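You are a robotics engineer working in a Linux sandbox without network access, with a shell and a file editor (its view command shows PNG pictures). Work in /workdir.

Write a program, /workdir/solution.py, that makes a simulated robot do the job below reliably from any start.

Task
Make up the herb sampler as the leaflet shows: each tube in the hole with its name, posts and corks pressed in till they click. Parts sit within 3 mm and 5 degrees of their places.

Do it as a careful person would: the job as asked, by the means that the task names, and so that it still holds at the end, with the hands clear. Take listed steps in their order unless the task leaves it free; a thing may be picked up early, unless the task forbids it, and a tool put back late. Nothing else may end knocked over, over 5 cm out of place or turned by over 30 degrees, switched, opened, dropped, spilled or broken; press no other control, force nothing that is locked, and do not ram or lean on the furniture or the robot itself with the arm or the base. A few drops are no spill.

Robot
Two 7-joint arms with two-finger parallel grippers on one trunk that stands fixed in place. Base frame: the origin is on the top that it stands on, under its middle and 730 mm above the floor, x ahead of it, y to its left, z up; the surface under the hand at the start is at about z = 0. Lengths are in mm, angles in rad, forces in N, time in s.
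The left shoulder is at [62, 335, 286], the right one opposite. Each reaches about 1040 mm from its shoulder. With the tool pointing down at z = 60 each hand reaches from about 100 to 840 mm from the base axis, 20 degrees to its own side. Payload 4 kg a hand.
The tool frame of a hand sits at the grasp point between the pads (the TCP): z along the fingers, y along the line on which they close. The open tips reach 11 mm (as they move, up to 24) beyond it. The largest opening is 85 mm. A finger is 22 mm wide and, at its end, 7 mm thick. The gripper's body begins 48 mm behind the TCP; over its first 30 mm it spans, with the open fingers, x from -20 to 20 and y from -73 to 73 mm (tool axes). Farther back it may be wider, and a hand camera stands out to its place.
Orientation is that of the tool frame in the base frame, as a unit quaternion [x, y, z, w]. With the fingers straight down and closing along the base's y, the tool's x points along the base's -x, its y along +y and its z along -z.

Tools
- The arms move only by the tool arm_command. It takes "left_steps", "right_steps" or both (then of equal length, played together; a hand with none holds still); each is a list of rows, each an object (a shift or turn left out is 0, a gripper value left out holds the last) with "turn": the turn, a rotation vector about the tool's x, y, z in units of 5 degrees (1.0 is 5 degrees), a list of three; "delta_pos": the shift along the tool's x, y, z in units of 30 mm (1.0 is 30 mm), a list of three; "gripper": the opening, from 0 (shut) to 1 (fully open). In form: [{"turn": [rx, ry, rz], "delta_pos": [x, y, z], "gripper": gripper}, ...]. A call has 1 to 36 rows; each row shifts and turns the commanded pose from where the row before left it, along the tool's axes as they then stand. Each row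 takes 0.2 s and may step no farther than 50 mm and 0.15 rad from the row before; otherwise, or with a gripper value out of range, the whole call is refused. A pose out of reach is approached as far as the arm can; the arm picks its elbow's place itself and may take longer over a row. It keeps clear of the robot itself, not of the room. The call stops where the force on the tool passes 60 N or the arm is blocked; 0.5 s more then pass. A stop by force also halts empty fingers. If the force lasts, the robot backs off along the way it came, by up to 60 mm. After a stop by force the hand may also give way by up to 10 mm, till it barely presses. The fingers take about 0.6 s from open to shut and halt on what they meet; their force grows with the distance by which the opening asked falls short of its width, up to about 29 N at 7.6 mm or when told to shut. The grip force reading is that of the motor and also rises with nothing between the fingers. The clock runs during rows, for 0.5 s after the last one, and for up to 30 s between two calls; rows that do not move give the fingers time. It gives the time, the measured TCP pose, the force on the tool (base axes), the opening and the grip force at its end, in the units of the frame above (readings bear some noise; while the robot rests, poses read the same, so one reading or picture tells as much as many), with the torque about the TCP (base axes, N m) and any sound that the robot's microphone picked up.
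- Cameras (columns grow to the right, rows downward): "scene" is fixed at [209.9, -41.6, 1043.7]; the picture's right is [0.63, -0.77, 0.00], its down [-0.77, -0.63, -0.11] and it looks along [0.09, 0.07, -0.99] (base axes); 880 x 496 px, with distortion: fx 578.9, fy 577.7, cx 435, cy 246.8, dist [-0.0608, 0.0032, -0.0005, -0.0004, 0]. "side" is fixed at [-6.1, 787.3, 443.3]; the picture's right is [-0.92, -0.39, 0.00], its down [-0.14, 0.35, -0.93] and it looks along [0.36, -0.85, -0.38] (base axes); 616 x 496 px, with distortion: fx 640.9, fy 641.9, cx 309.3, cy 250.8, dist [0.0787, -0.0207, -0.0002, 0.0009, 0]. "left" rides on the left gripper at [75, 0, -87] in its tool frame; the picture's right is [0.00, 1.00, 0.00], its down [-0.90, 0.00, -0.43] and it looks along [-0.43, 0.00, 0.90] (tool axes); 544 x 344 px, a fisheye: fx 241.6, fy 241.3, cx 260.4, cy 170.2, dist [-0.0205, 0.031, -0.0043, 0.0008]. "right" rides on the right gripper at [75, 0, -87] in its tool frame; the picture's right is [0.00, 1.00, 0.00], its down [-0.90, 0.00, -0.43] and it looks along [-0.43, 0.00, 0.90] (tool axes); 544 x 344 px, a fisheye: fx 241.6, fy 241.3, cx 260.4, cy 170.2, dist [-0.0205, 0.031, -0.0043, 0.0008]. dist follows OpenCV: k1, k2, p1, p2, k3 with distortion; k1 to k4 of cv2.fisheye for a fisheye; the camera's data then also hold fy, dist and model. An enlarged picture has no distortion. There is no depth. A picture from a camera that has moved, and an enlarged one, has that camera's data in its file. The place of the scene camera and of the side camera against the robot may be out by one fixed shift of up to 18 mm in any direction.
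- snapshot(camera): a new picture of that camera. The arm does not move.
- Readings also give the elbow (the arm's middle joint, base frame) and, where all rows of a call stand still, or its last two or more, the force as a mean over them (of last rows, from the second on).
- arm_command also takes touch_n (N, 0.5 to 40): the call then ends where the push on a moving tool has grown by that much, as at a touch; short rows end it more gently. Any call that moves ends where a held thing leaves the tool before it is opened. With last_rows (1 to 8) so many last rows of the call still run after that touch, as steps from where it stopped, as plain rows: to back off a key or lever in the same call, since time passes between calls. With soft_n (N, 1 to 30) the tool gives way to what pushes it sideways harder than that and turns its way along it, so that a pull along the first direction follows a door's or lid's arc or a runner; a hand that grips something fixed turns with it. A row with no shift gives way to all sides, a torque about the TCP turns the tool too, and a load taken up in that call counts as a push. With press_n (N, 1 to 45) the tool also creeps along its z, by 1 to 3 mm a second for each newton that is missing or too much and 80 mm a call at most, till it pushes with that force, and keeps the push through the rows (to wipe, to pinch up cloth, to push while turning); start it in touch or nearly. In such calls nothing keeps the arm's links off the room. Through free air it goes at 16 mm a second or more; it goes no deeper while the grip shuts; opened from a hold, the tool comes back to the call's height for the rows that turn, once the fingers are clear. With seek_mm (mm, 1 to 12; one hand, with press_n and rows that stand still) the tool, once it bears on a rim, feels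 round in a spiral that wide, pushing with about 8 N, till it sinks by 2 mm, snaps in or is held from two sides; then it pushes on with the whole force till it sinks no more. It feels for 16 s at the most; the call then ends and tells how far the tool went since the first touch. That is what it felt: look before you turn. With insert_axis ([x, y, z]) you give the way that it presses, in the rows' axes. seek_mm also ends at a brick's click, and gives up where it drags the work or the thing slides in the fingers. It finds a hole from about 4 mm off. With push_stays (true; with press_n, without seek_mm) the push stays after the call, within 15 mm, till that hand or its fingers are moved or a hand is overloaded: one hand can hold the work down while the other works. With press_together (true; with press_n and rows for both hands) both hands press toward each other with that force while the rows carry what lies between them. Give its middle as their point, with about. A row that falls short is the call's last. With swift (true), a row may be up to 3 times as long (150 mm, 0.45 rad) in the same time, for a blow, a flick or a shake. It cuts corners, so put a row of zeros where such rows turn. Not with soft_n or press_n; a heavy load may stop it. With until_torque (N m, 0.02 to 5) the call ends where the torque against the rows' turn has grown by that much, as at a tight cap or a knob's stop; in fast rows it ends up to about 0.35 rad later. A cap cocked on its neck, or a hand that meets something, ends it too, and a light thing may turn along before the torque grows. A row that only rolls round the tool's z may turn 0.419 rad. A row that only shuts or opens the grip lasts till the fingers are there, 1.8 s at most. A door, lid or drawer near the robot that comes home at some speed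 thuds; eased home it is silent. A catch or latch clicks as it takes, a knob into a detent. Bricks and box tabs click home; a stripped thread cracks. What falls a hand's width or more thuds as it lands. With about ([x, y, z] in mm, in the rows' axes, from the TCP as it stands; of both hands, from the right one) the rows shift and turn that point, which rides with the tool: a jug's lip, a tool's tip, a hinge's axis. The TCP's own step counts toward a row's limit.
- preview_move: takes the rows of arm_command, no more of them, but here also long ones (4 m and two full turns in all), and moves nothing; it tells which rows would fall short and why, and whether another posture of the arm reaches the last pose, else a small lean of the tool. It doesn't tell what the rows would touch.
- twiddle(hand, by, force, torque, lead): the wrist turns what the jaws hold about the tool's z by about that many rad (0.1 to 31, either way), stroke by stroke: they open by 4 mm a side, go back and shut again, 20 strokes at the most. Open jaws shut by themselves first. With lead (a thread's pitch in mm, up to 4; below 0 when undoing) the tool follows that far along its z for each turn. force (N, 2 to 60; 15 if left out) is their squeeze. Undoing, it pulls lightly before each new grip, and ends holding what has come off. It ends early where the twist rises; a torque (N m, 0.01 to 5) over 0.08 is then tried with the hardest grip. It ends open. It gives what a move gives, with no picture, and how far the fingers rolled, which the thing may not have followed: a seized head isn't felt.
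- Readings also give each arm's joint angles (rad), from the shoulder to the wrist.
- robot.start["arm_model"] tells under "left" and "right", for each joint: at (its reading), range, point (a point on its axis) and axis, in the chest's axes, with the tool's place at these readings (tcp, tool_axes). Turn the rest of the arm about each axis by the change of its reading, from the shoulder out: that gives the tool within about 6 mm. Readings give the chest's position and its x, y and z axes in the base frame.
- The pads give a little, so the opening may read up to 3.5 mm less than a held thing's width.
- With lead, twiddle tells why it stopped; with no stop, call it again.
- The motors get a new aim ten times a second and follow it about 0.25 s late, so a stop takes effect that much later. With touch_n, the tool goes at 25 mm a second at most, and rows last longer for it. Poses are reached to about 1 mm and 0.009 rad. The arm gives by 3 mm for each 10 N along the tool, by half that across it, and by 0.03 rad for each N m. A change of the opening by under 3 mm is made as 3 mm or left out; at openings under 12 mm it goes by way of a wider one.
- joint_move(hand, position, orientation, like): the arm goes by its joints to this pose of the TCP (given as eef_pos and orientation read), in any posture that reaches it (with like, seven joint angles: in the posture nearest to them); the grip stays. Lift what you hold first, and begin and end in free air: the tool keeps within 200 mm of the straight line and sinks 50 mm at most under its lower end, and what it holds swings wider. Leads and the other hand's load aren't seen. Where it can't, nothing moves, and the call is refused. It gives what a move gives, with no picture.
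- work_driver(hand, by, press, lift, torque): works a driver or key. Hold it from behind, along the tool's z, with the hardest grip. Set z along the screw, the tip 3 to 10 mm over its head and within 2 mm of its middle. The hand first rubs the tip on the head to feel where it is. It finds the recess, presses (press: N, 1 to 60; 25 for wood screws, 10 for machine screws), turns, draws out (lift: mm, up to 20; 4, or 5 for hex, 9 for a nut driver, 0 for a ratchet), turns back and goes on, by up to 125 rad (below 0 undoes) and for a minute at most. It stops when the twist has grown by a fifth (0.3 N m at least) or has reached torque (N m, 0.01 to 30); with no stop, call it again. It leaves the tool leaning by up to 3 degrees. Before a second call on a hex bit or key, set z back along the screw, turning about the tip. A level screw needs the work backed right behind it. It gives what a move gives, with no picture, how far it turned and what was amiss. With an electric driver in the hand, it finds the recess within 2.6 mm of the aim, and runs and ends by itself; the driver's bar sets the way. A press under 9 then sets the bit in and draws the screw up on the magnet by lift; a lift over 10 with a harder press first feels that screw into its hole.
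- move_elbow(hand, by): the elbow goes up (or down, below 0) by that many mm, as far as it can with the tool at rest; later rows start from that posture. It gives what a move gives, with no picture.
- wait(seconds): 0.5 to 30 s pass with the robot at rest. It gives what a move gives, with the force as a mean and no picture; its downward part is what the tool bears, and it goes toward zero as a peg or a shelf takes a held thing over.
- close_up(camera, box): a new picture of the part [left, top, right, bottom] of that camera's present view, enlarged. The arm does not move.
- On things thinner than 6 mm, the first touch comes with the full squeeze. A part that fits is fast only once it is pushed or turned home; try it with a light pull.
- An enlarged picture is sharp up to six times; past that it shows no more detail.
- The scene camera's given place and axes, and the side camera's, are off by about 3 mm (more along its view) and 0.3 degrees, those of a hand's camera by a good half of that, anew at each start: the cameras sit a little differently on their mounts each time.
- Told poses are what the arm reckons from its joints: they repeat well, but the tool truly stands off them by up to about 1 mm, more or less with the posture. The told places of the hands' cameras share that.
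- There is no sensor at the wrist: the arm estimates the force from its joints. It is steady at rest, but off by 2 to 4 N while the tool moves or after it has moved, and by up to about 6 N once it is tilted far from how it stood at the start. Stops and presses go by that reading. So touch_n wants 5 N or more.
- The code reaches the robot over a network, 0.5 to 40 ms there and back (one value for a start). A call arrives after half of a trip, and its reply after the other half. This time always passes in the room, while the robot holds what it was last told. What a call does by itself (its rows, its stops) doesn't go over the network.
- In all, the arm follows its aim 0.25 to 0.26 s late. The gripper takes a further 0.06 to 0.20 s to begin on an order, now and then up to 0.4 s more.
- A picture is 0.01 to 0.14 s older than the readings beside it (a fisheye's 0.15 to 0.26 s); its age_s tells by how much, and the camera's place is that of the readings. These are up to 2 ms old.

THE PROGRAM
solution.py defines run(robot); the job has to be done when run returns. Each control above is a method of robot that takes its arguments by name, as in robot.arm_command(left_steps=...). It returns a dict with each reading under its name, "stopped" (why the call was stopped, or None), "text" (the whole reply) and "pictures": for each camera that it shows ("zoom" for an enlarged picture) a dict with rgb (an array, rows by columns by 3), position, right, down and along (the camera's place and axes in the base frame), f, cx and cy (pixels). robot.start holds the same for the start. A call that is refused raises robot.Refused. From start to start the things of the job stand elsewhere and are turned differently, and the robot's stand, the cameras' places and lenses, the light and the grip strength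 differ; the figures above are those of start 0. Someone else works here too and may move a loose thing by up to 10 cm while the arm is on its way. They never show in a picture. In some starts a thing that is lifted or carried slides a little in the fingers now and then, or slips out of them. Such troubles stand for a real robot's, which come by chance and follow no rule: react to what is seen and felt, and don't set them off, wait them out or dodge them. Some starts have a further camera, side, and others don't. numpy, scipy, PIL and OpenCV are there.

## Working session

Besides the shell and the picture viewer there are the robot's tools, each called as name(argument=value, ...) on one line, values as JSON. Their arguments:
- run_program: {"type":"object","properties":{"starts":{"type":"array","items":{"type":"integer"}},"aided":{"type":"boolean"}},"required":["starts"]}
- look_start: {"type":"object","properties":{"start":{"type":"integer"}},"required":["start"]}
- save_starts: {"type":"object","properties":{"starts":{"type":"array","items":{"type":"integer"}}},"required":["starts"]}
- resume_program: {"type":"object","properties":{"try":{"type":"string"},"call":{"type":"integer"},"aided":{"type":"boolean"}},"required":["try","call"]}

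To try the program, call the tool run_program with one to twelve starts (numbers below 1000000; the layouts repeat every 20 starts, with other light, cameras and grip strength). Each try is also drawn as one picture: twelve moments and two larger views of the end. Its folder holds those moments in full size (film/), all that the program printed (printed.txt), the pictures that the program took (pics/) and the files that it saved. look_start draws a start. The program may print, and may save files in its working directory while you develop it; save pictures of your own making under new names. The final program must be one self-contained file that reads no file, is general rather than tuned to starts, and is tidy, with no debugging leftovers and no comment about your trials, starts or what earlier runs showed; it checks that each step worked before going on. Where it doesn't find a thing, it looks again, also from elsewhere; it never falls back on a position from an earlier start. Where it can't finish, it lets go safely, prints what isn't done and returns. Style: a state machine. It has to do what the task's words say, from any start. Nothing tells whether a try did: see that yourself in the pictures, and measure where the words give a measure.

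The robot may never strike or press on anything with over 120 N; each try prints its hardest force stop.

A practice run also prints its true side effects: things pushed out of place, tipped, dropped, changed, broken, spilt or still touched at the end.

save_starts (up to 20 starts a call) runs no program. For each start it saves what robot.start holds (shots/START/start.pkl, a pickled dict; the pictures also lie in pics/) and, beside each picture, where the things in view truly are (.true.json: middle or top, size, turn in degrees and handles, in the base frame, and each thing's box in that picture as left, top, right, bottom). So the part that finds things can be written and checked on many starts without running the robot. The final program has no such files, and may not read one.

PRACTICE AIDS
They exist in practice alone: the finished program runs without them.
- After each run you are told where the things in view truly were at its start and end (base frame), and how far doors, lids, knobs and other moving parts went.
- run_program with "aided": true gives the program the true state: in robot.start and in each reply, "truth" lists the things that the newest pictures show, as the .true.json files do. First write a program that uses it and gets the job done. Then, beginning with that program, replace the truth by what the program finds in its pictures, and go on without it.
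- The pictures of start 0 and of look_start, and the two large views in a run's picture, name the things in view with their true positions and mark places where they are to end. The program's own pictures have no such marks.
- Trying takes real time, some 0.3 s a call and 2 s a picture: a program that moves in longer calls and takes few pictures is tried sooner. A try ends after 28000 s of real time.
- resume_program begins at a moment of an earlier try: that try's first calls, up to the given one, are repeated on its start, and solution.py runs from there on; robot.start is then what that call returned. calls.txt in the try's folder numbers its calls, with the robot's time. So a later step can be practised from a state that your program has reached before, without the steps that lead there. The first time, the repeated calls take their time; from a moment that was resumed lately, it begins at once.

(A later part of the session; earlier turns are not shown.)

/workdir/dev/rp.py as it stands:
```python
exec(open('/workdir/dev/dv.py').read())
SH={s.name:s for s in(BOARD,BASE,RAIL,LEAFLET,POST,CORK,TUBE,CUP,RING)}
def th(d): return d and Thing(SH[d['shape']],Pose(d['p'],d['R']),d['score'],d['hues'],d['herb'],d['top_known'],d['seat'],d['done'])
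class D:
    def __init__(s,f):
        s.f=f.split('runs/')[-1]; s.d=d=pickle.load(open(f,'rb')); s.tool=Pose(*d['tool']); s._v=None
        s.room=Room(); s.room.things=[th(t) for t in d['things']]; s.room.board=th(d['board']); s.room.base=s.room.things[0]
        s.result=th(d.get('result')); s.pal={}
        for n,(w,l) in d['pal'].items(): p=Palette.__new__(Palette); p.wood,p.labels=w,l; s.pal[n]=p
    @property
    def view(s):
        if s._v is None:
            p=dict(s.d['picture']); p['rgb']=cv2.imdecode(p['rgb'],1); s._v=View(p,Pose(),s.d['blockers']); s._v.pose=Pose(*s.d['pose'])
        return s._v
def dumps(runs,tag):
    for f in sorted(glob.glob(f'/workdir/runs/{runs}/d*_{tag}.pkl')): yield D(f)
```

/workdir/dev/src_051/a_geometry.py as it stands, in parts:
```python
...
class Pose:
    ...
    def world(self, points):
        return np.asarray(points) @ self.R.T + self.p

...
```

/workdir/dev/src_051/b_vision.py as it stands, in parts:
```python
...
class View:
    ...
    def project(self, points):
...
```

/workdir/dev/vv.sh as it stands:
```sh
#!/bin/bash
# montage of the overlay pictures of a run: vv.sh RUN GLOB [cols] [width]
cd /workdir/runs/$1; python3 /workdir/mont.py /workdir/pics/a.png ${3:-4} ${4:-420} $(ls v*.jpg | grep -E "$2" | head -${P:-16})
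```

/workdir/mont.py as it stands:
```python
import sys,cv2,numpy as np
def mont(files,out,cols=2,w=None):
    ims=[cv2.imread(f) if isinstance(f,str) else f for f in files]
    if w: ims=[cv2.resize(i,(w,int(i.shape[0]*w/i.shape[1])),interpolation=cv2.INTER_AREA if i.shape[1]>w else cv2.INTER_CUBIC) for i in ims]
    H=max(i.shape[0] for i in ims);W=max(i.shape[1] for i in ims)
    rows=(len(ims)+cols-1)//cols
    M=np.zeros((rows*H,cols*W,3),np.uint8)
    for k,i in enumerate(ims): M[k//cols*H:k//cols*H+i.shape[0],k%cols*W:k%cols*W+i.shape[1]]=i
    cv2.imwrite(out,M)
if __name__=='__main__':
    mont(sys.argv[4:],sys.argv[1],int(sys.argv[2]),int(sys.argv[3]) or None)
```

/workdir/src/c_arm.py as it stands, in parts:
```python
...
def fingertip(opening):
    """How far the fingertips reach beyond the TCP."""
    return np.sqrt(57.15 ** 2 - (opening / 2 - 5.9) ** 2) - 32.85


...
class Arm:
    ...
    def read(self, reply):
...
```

```bash
cd /workdir && f(){ grep -v -E '^    (tube|cork|rail|post) ' runs/$1/log.txt | cut -c1-170 | awk -v a=$2 -v b=$3 '/^[0-9]+ t/{n=$1} n>=a&&n<=b'; }; grep -n rail runs/054_start816/log.txt | cut -c1-150 | head; f 054_start816 290 605
```

```text
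3:    rail [342.3  40.7  16.3] tilt 0.0 az -90 sc 0.89 
20:    rail [340.5  40.4  16.3] tilt 0.0 az -90 sc 0.89 
90:    plan 0.9 right [340.5  40.4  34.5] (-90,0) open 56 rail [340.5  40.4  16.3] tilt 0.0 az -90 sc 0.89 herb None
92:    seen rail [339.4  40.9  15.9] tilt 0.0 az -90 sc 0.96 moved [-1.1  0.4 -0.3] 
93:    plan 0.6 right [339.4  40.9  34.2] (-90,0) open 56 rail [339.4  40.9  15.9] tilt 0.0 az -90 sc 0.96 herb None
106:    seat 0 rail ('0.91', True, None, array([0., 0., 0.]))
184:    seat 0 rail ('0.85', True, None, array([0., 0., 0.]))
255:    seat 0 rail None
263:    rail [112.2  17.2  43.2] tilt 2.3 az -29 sc 0.79 
281:    rail [112.2  17.2  43.2] tilt 2.3 az -29 sc 0.79 
293 t322 c23 INSERT
    rack [0.06 0.22 0.  ] 0.15 deg sc 0.85
       F [0.3, -2.1, 0.0]
    feel 8N from [-0.52  0.4  81.49] to [0.98 0.6  5.89] TOUCH
301 t335 c23 CHOOSE
    plan 5.2 left [217.4 298.4 114.8] (-195,-38) open 39 tube [210.4 300.3  67.5] tilt 0.0 az 0 sc 0.66 herb 3
301 t335 c24 APPROACH
    seen tube [210.8 299.1  67.7] tilt 0.0 az 0 sc 0.61 moved [ 0.5 -1.2  0.2] [40. 40. 40. 10. 40.]
    plan 4.9 left [217.9 297.2 115. ] (-195,-38) open 39 tube [210.8 299.1  67.7] tilt 0.0 az 0 sc 0.61 herb 3
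306 t340 c24 GRASP
       F [1.5, -1.8, 0.3]
    feel 10N from [18.6  -4.94 24.95] to [ 0.2  -0.04  0.65] 
312 t346 c24 CARRY
    placing 3.2 seat 3 [227.4  -1.4 126. ] (-180,-38)
    load w24.9 [-0.47  0.47  0.17] [ 0.2 -0.9 -0.2] sc 0.56 
318 t352 c24 INSERT
    rack [ 0.31 -0.05  0.  ] 0.07 deg sc 0.79
       F [0.6, -2.5, 1.9]
    feel 8N from [ 0.13 -0.24 81.64] to [ 0.13 -0.54  6.74] TOUCH
326 t365 c24 CHOOSE
    plan 3.8 left [216.1 361.9 115.9] (-165,-30) open 39 tube [210.4 360.4  67.6] tilt 0.0 az 0 sc 0.70 herb 1
326 t365 c25 APPROACH
    seen tube [210.7 359.9  67.6] tilt 0.0 az 0 sc 0.67 moved [ 0.4 -0.5  0.1] [40.  3. 40. 40. 21.]
    plan 3.7 left [216.5 361.5 116. ] (-165,-30) open 39 tube [210.7 359.9  67.6] tilt 0.0 az 0 sc 0.67 herb 1
331 t371 c25 GRASP
       F [1.3, -3.0, 0.3]
    feel 10N from [15.11  3.63 26.85] to [ 0.51  0.83 -0.05] 
337 t377 c25 CARRY
    placing 1.6 seat 1 [219.9  75.8 126.2] (-270,-30)
    load w24.9 [-0.52  0.3   0.03] [-0. -1.  0.] sc 0.54 
344 t385 c25 INSERT
    rack [-0.61 -0.19  0.  ] 0.07 deg sc 0.87
       F [-0.1, -1.1, 1.5]
    feel 8N from [ 0.25 -0.51 81.28] to [ 0.55 -0.31  6.78] TOUCH
352 t397 c25 CHOOSE
352 t397 c25 INSPECT
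    seat 0 rail ('0.85', True, None, array([0., 0., 0.]))
    seat 0 tube ('0.74', np.True_, None, array([0., 0., 0.]))
    seat 1 tube ('0.79', np.True_, None, array([0., 0., 0.]))
    seat 2 tube ('0.74', np.True_, None, array([0., 0., 0.]))
    seat 3 tube ('0.74', np.True_, None, array([0., 0., 0.]))
    seat 4 tube ('0.44', np.False_, None, array([ 0.2, -3. , 10.2]))
369 t409 c26 CHOOSE
    plan 0.6 right [220.5 -45.5 137.7] (-120,-15) open 39 tube [219.8 -46.8  88.2] tilt 2.9 az -87 sc 0.44 herb 4
369 t409 c26 APPROACH
    seen tube [220.3 -43.7  89. ] tilt 7.8 az -90 sc 0.65 moved [0.5 3.1 0.8] [40. 23. 22. 40.  1.]
    plan 0.4 right [218.  -47.6 138.7] (-120,0) open 39 tube [220.3 -43.7  89. ] tilt 7.8 az -90 sc 0.65 herb 4
378 t420 c27 GRASP
       F [0.3, 0.0, 0.6]
    feel 10N from [ 0.47  0.06 31.65] to [-0.23  0.06 -0.25] 
385 t426 c27 CARRY
    placing 0.1 seat 4 [219.9 -42.5 127.6] (-105,-7)
    load w24.9 [-0.23 -0.88  0.47] [ 0.2 -0.6 -0. ] sc 0.56 
391 t431 c27 INSERT
    rack [0.43 0.83 0.  ] 0.13 deg sc 0.64
       F [-0.9, -0.4, 1.7]
    feel 8N from [-0.04  0.42 80.49] to [ 0.66  1.12 48.49] TOUCH
398 t438 c27 CHOOSE
398 t438 c27 CARRY
    placing 0.1 seat 4 [220.7 -42.  128. ] (-105,-7)
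    load w24.9 [-0.01  0.45 -0.23] [ 0.  0. -0.] sc 0.44 
403 t441 c27 INSERT
    rack [ 0.5  -0.14  0.  ] 0.02 deg sc 0.71
       F [1.0, 0.9, 3.2]
    feel 8N from [ 0.68  0.06 80.92] to [ 0.58  0.66 49.32] TOUCH
       F [1.0, -2.4, -0.2]
    feel 8N from [ 0.18  0.66 81.32] to [ 0.88  0.16 49.12] TOUCH
       F [-0.2, -0.4, 1.5]
    feel 8N from [ 0.08  0.46 80.72] to [ 0.88  0.86 48.82] TOUCH
       F [1.4, -0.8, 2.0]
    feel 8N from [-0.02 -0.24 80.72] to [ 0.18  0.26 49.42] TOUCH
       F [1.3, -1.6, 1.9]
    feel 8N from [-0.42  0.26 80.22] to [ 0.48  0.56 48.32] TOUCH
426 t473 c27 CHOOSE
426 t473 c27 CARRY
    placing 0.1 seat 4 [220.8 -42.1 127.8] (-105,-7)
    load w24.9 [0.38 0.01 0.64] [-0.   0.7  0. ] sc 0.43 
431 t476 c28 INSERT
    rack [-0.14  0.16  0.  ] 0.01 deg sc 0.78
       F [0.9, -0.4, 1.8]
    feel 8N from [ 0.87  0.64 81.55] to [ 0.67  0.14 47.65] TOUCH
       F [0.6, -0.9, 1.5]
    feel 8N from [-0.73  0.54 81.95] to [-0.23  0.44 48.05] TOUCH
       F [0.9, -0.1, 1.4]
    feel 8N from [-0.83 -0.16 80.45] to [-0.63  0.64 47.95] TOUCH
       F [1.1, 0.6, 1.7]
    feel 8N from [ 0.47 -0.26 81.05] to [ 1.27  0.34 47.95] TOUCH
       F [1.1, 0.0, 1.1]
    feel 8N from [ 0.87  0.44 81.55] to [ 0.97  0.84 48.15] TOUCH
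       F [0.2, -0.3, 3.1]
    feel 8N from [ 0.47 -0.36 81.35] to [ 0.67  0.84 48.35] TOUCH
       F [1.0, -2.9, -0.3]
    feel 8N from [-0.23 -0.36 81.15] to [ 0.17  0.74 47.95] TOUCH
       F [2.2, -0.8, 1.8]
    feel 8N from [-0.53 -1.26 81.05] to [-0.53 -0.96 17.75] TOUCH
       F [-1.5, 0.3, 3.4]
    feel 8N from [-0.34 -0.46 81.15] to [ 0.36 -0.66 17.95] TOUCH
470 t539 c28 CHOOSE
470 t539 c28 CARRY
    placing 0.1 seat 4 [220.7 -41.6 128.4] (-105,-7)
    load w24.9 [1.24 0.31 0.03] [-0.1  2.7  0. ] sc 0.49 
476 t542 c28 INSERT
    rack [0.13 0.19 0.  ] 0.01 deg sc 0.90
       F [0.1, -1.0, 0.4]
    feel 8N from [-0.29  0.06 81.93] to [-0.19 -0.44  6.13] TOUCH
484 t555 c28 CHOOSE
484 t555 c28 INSPECT
    seat 0 rail None
    seat 0 tube None
    seat 1 tube None
    seat 2 tube ('0.72', np.True_, None, array([0., 0., 0.]))
    seat 3 tube ('0.73', np.True_, None, array([0., 0., 0.]))
    seat 4 tube ('0.77', np.True_, None, array([0., 0., 0.]))
501 t566 c29 CHOOSE
501 t566 c29 SURVEY
519 t571 c59 CALIBRATE
    fix [array([-0.5 ,  0.38, -0.32]), array([ 0.39, -3.07, -0.49])] base [220.6  40.9  21. ] tilt 0.0 az -90 sc 0.86 board [280.4  40.5   5. ] tilt 0.0 az 90 sc 0.72
519 t571 c59 CHOOSE
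519 t571 c59 INSPECT
    seat 0 tube None
    seat 1 tube None
    seat 2 tube ('0.71', np.True_, None, array([0., 0., 0.]))
    seat 3 tube ('0.73', np.True_, None, array([0., 0., 0.]))
    seat 4 tube ('0.77', np.True_, None, array([0., 0., 0.]))
535 t613 c60 CHOOSE
535 t613 c60 SEARCH
543 t621 c66 CHOOSE
    plan 1.9 right [130.6   7.1  60.8] (-29,0) open 56 rail [112.2  17.2  43.2] tilt 2.3 az -29 sc 0.79 herb None
543 t621 c66 APPROACH
    seen rail [111.2  16.4  45.1] tilt 2.3 az -29 sc 0.70 moved [-1.1 -0.8  1.9] 
    plan 1.5 right [129.6   6.3  62.7] (-29,0) open 56 rail [111.2  16.4  45.1] tilt 2.3 az -29 sc 0.70 herb None
551 t640 c67 GRASP
       F [0.6, -1.7, 1.9]
    feel 10N from [ 0.03 -0.02 32.41] to [ 0.23 -0.12  0.01] 
558 t648 c67 CARRY
    placing 0.2 seat 0 [219.7  20.4 104.2] (-90,-2)
    load w42.0 [-40.95  -0.5    5.58] [0.1 5.1 0.3] sc 0.74 
564 t654 c68 CHOOSE
564 t654 c68 CARRY
    placing 0.9 seat 0 [219.3  18.6 106.5] (-270,-7)
    load w42.0 [-1.04  0.47  0.11] [ 0. -0. -0.] sc 0.71 
571 t664 c68 INSERT
    rack [-0.21 -0.73  0.  ] 0.07 deg sc 0.45
insert: the rack is not in sight
573 t666 c68 RECOVER
574 t666 c68 SURVEY
594 t672 c85 CALIBRATE
    fix [array([-0.5 ,  0.38, -0.32]), array([ 0.39, -3.07, -0.49])] base [220.5  40.7  21. ] tilt 0.0 az -90 sc 0.86 board [280.4  40.5   5. ] tilt 0.0 az 90 sc 0.72
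594 t672 c85 CHOOSE
594 t672 c85 CARRY
    placing 0.8 seat 0 [220.6  17.2 106.5] (-270,-7)
    load w42.0 [-0.24 -0.01  5.64] [ 0.   3.2 -0.1] sc 0.82 
602 t699 c85 INSERT
    rack [-1.15 -0.03  0.  ] 0.19 deg sc 0.48
insert: the rack is not in sight
604 t700 c85 RECOVER
605 t701 c85 SURVEY
```

View /workdir/runs/054_start816/film.png

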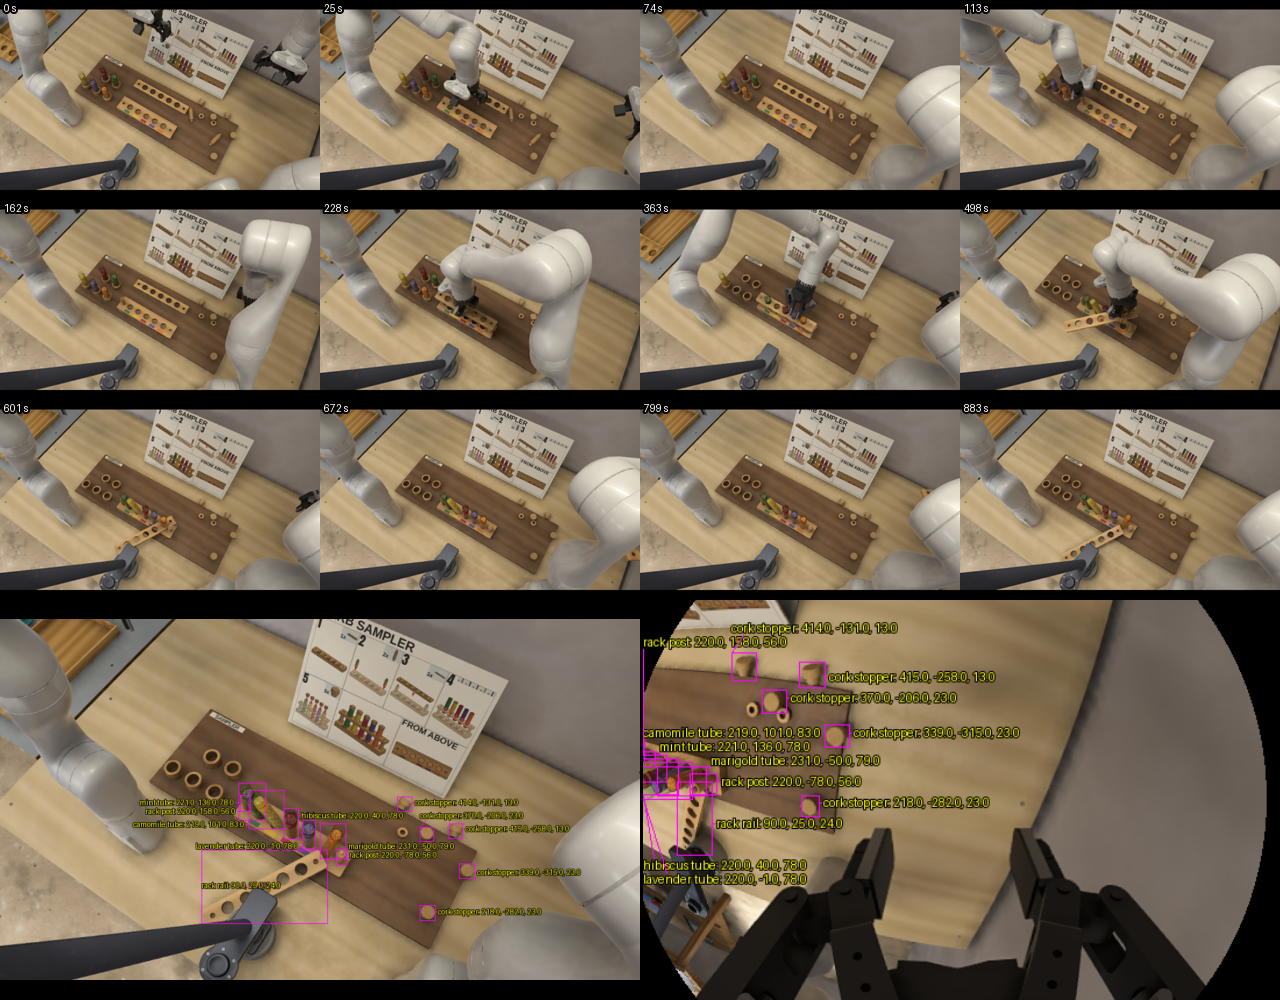

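```bash
cd /workdir && f(){ grep -v -E '^    (tube|cork|rail|post) ' runs/$1/log.txt | cut -c1-170 | awk -v a=$2 -v b=$3 '/^[0-9]+ t/{n=$1} n>=a&&n<=b'; }; f 054_start816 175 292; ls runs/054_start816/v0[12345]*
```

```text
175 t196 c17 CHOOSE
175 t196 c17 PRESS
       heard: snap
       F [1.2, -0.2, 1.1]
    feel 24N from [ 0.7   0.13 21.54] to [-0.1   0.43 13.74] TOUCH
183 t206 c17 CHOOSE
183 t206 c17 INSPECT
188 t209 c17 CHOOSE
    plan 0.9 right [340.5  40.4  34.5] (-90,0) open 56 rail [340.5  40.4  16.3] tilt 0.0 az -90 sc 0.89 herb None
188 t209 c17 APPROACH
    seen rail [339.4  40.9  15.9] tilt 0.0 az -90 sc 0.96 moved [-1.1  0.4 -0.3] 
    plan 0.6 right [339.4  40.9  34.2] (-90,0) open 56 rail [339.4  40.9  15.9] tilt 0.0 az -90 sc 0.96 herb None
194 t216 c18 GRASP
       F [1.7, -0.1, 0.0]
    feel 10N from [ 0.45  0.31 32.2 ] to [ 0.75  0.21 -0.2 ] 
201 t223 c18 CARRY
    placing 0.3 seat 0 [219.6  41.  104. ] (-90,0)
    load w42.0 [ 0.29 -0.63  0.07] [-0.   0.1  0. ] sc 0.69 
206 t226 c18 INSERT
    rack [-0.28 -0.02  0.  ] 0.06 deg sc 0.90
       F [0.5, -0.3, 0.9]
    feel 8N from [ 0.57 -0.22 21.2 ] to [-0.23 -0.02  6.6 ] TOUCH
214 t235 c18 CHOOSE
214 t235 c18 INSPECT
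    seat 0 rail ('0.91', True, None, array([0., 0., 0.]))
221 t241 c18 CHOOSE
    plan 1.1 left [283.  238.7 117. ] (-210,-15) open 39 tube [280.3 240.2  67.5] tilt 0.0 az 0 sc 0.65 herb 0
221 t241 c19 APPROACH
    seen tube [279.9 239.2  67.8] tilt 0.0 az 0 sc 0.66 moved [-0.4 -1.   0.3] [ 8. 40. 40. 40. 40.]
    plan 0.9 left [282.6 237.7 117.4] (-210,-15) open 39 tube [279.9 239.2  67.8] tilt 0.0 az 0 sc 0.66 herb 0
230 t253 c20 GRASP
       F [0.4, -2.0, 1.4]
    feel 10N from [ 7.03 -4.48 30.45] to [0.63 0.42 0.05] 
236 t259 c20 CARRY
    placing 0.3 seat 0 [221.3 121.6 127.5] (-240,-15)
    load w24.9 [0.07 0.55 0.37] [-0. -0.  0.] sc 0.51 
241 t263 c20 INSERT
    rack [-0.36 -0.53  0.  ] 0.03 deg sc 0.90
       F [0.6, -1.6, 2.1]
    feel 8N from [ 0.21  0.24 81.8 ] to [-0.09  0.54  5.9 ] TOUCH
249 t275 c20 CHOOSE
    plan 1.1 left [283.4 299.6 117. ] (-195,-15) open 39 tube [280.4 300.4  67.5] tilt 0.0 az 0 sc 0.64 herb 2
249 t275 c21 APPROACH
    seen tube [279.6 299.6  67.7] tilt 0.0 az 0 sc 0.67 moved [-0.8 -0.8  0.2] [40. 40.  1. 40. 22.]
    plan 1.1 left [282.6 298.8 117.2] (-195,-15) open 39 tube [279.6 299.6  67.7] tilt 0.0 az 0 sc 0.67 herb 2
255 t281 c21 GRASP
       F [-0.1, -1.6, 2.7]
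    feel 10N from [ 7.31 -2.22 31.5 ] to [ 0.81 -0.02 -0.5 ] 
261 t287 c21 CARRY
    placing 0.3 seat 2 [221.2  36.7 127. ] (-240,-15)
    load w24.9 [0.18 0.64 0.69] [-0.1 -0.1  0. ] sc 0.53 
267 t292 c21 INSERT
    rack [0.33 0.29 0.  ] 0.02 deg sc 0.88
       F [0.3, -0.8, 1.2]
    feel 8N from [-0.03 -0.22 81.31] to [ 0.07 -0.02  5.81] TOUCH
275 t305 c21 CHOOSE
    plan 3.3 left [215.4 237.1 115.9] (-210,-30) open 39 tube [210.3 240.1  67.6] tilt 0.0 az 0 sc 0.69 herb 4
275 t305 c22 APPROACH
    seen tube [210.5 239.2  67.9] tilt 0.0 az 0 sc 0.68 moved [ 0.2 -0.9  0.3] [40. 24. 23. 40.  0.]
    plan 2.3 left [213.2 237.7 117.4] (-210,-15) open 39 tube [210.5 239.2  67.9] tilt 0.0 az 0 sc 0.68 herb 4
280 t309 c23 GRASP
       F [-1.1, -2.0, 0.7]
    feel 10N from [ 7.15 -4.25 30.9 ] to [ 0.55 -0.15 -0.6 ] 
287 t316 c23 CARRY
    placing 0.3 seat 4 [222.2 -41.1 126.9] (-135,-15)
    load w24.9 [0.09 0.43 2.02] [ 0.2 -1.1 -0. ] sc 0.66 
runs/054_start816/v010_rack.jpg
runs/054_start816/v011_seen.jpg
runs/054_start816/v012_load.jpg
runs/054_start816/v013_rack.jpg
runs/054_start816/v014_seat.jpg
runs/054_start816/v015_seen.jpg
runs/054_start816/v016_load.jpg
runs/054_start816/v017_rack.jpg
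runs/054_start816/v018_seen.jpg
runs/054_start816/v019_load.jpg
runs/054_start816/v020_rack.jpg
runs/054_start816/v021_seen.jpg
runs/054_start816/v022_load.jpg
runs/054_start816/v023_rack.jpg
runs/054_start816/v024_seen.jpg
runs/054_start816/v025_load.jpg
runs/054_start816/v026_rack.jpg
runs/054_start816/v027_seen.jpg
runs/054_start816/v028_load.jpg
runs/054_start816/v029_rack.jpg
runs/054_start816/v030_seat.jpg
runs/054_start816/v031_seat.jpg
runs/054_start816/v032_seat.jpg
runs/054_start816/v033_seat.jpg
runs/054_start816/v034_seat.jpg
runs/054_start816/v035_seat.jpg
runs/054_start816/v036_seen.jpg
runs/054_start816/v037_load.jpg
runs/054_start816/v038_rack.jpg
runs/054_start816/v039_load.jpg
runs/054_start816/v040_rack.jpg
runs/054_start816/v041_load.jpg
runs/054_start816/v042_rack.jpg
runs/054_start816/v043_load.jpg
runs/054_start816/v044_rack.jpg
runs/054_start816/v045_seat.jpg
runs/054_start816/v046_seat.jpg
runs/054_start816/v047_seat.jpg
runs/054_start816/v048_seat.jpg
runs/054_start816/v049_seat.jpg
runs/054_start816/v050_seat.jpg
runs/054_start816/v051_stock.jpg
runs/054_start816/v052_seat.jpg
runs/054_start816/v053_seat.jpg
runs/054_start816/v054_seat.jpg
runs/054_start816/v055_seat.jpg
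runs/054_start816/v056_seat.jpg
runs/054_start816/v057_stock.jpg
runs/054_start816/v058_seen.jpg
runs/054_start816/v059_load.jpg
```

```bash
cd /workdir && dev/vv.sh 054_start816 'v0(23|26|29|30|33|34|35|36|37|38|39|40)_' 4 480; grep -i -E "moved|someone|slid" runs/054_start816/printed.txt runs/054_start816/calls.txt | head; ls runs/054_start816 | grep -v -E '^(v|d)[0-9]'
```

```text
arms.txt
calls.txt
film
film.png
log.txt
pics
printed.txt
solution.py
```

View /workdir/pics/a.png

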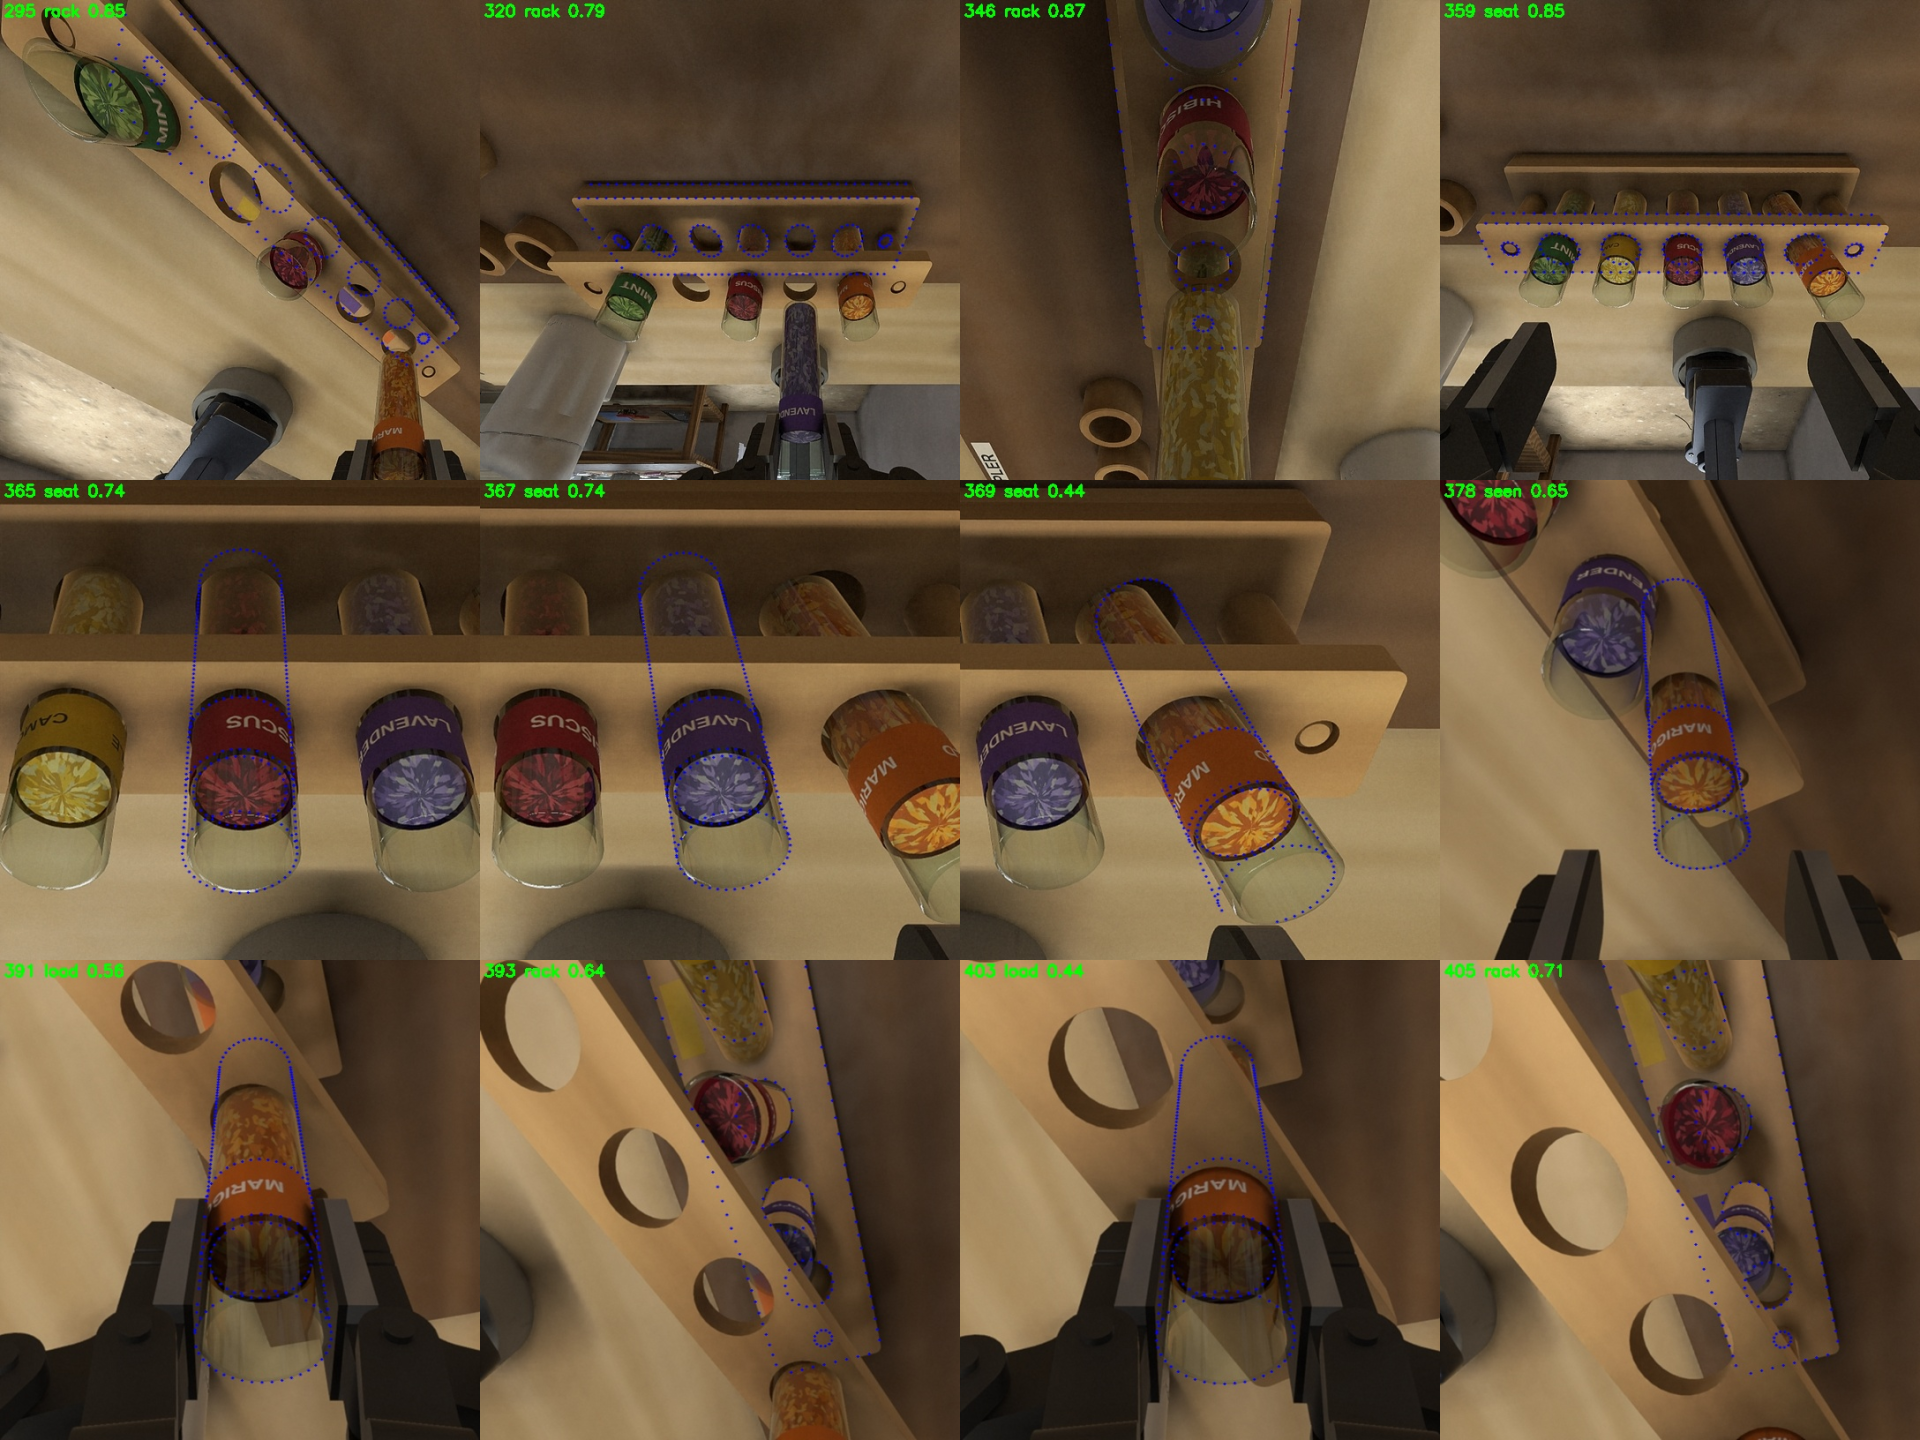

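```bash
cd /workdir && ls runs/054_start816/film runs/054_start816/pics | head -40 | tr '\n' ' '; sed -n '318,330p' runs/054_start816/calls.txt | cut -c1-260; dev/vv.sh 054_start816 'v0(25|27|28)_' 3 600
```

```text
runs/054_start816/film: 00_0s.png 01_25s.png 02_74s.png 03_113s.png 04_162s.png 05_228s.png 06_363s.png 07_498s.png 08_601s.png 09_672s.png 10_799s.png 11_883s.png  runs/054_start816/pics: 000_left.json 000_left.png 000_right.json 000_right.png 000_scene.json 000_scene.png 000_side.json 000_side.png 012_scene.json 012_scene.png 013_scene.json 013_scene.png 014_zoom.json 014_zoom.png 015_zoom.json 015_zoom.png 016_zoom.json 016_zoom.png 017_zoom.json 017_zoom.png 018_zoom.json 018_zoom.png 019_zoom.json 019_zoom.png 020_zoom.json 318 352.4 s close_up
319 353.6 s wait
320 353.6 s close_up
321 354.3 s arm_command
322 355.1 s arm_command
323 355.8 s arm_command
324 363.2 s arm_command
325 364.3 s arm_command
326 365.2 s arm_command
327 365.5 s preview_move
328 368.6 s arm_command
329 370.1 s arm_command
330 371.1 s wait
```

```bash
cd /workdir && ls runs/054_start816/pics | sed -n '/^32[0-9].*png/p;/^34[0-9].*png/p;/^35[0-3].*png/p' | tr '\n' ' '; awk '$1>=322 && $1<=330 || $1>=349 && $1<=353 {print $1,$2,$3,$4,$5,$6}' runs/054_start816/arms.txt; python3 mont.py pics/a.png 2 800 runs/054_start816/film/06_363s.png runs/054_start816/v028_load.jpg
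```

```text
329_zoom.png 343_zoom.png 322 arm_command 1 227.5 -1.2 206.9
323 arm_command 1 227.5 -1.0 201.0
324 arm_command 35 227.5 -1.3 126.1
325 arm_command 1 226.6 -1.9 125.9
326 arm_command 2 227.3 -1.1 176.1
328 arm_command 9 246.7 368.9 176.5
329 arm_command 1 243.9 370.3 167.2
330 wait 0 243.9 370.2 167.3
349 arm_command 1 219.9 75.5 200.8
350 arm_command 35 220.2 75.7 126.3
351 arm_command 1 220.2 75.7 126.3
352 arm_command 2 220.1 75.3 176.1
```

View /workdir/pics/a.png

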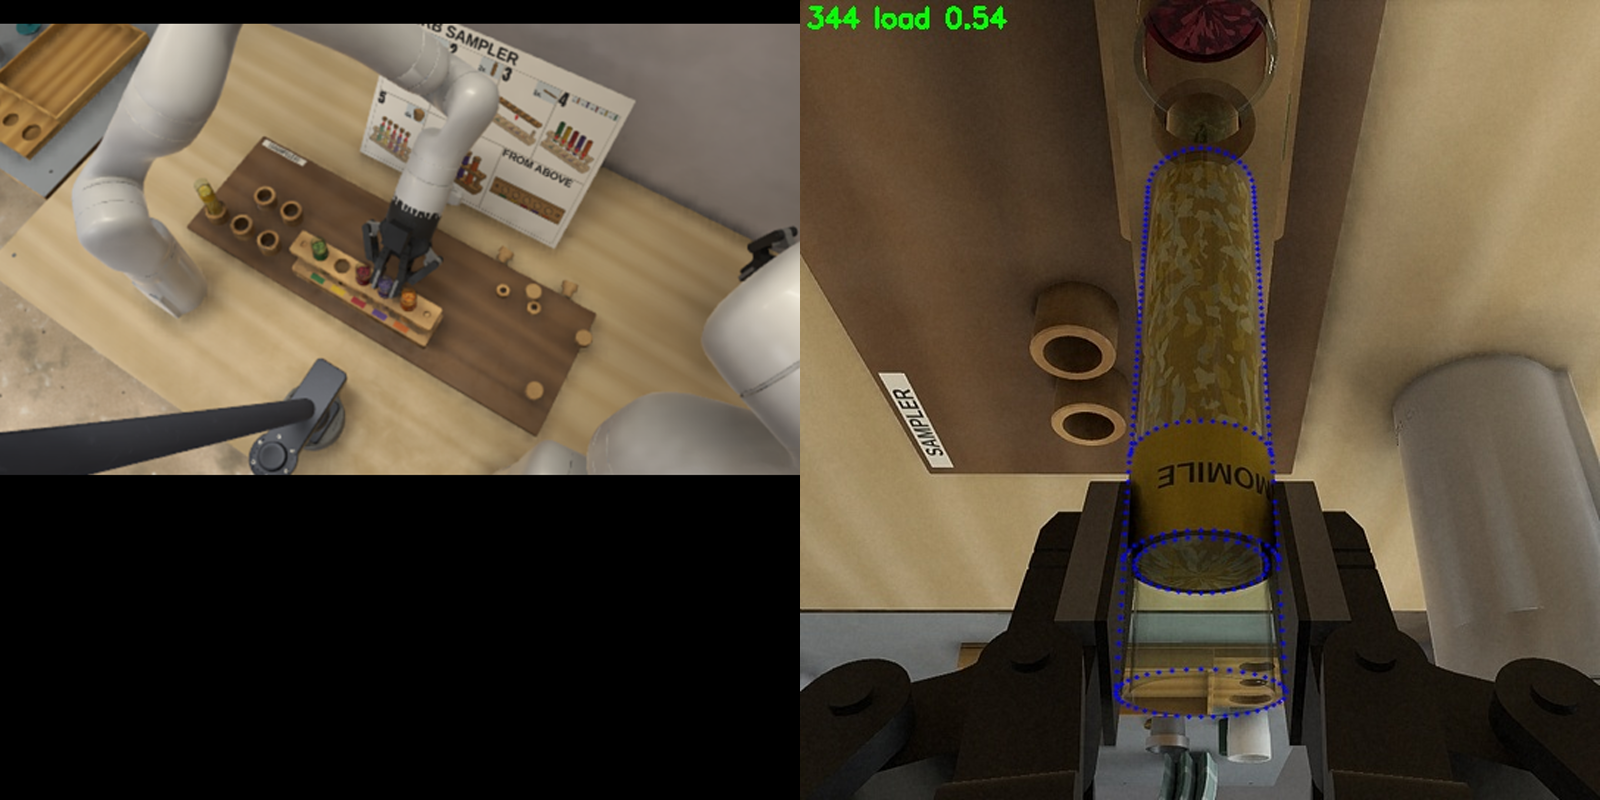

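```bash
cd /workdir && cat > dev/finger.py <<'E'
exec(open('/workdir/dev/rp.py').read())
ims=[]
for f,op in (('054_start816/d028_load',24.9),('054_start816/d030_seat',85)):
    d=D(f'/workdir/runs/{f}.pkl'); v=d.view; s=1400/v.size[0]
    im=cv2.resize(cv2.convertScaleAbs(v.rgb[:,:,::-1],alpha=2.2),None,fx=s,fy=s,interpolation=cv2.INTER_CUBIC)
    tip=fingertip(op); y=op/2
    def ln(P,c):
        u=((v.project(d.tool.world(np.array(P,float)))+.5)*s-.5).astype(np.int32); cv2.polylines(im,[u],False,c,1,cv2.LINE_AA)
    ln([(11,y,tip-37.5),(11,y,tip),(11,y+7,tip),(11,y+7,tip-37.5),(11,y,tip-37.5)],(0,255,0))
    for b in (10,20,30,40,50): ln([(7,y+7,tip-b),(7,y+21,tip-b)],(0,255,255))
    for o in (14,21): ln([(7,y+o,tip-10),(7,y+o,tip-50)],(255,128,0))
    ims.append(im[750:1400,700:1400])
cv2.imwrite('/workdir/pics/a.png',cv2.resize(np.hstack(ims),None,fx=1.3,fy=1.3))
E
python3 dev/finger.py
```

```text
(no output)
```

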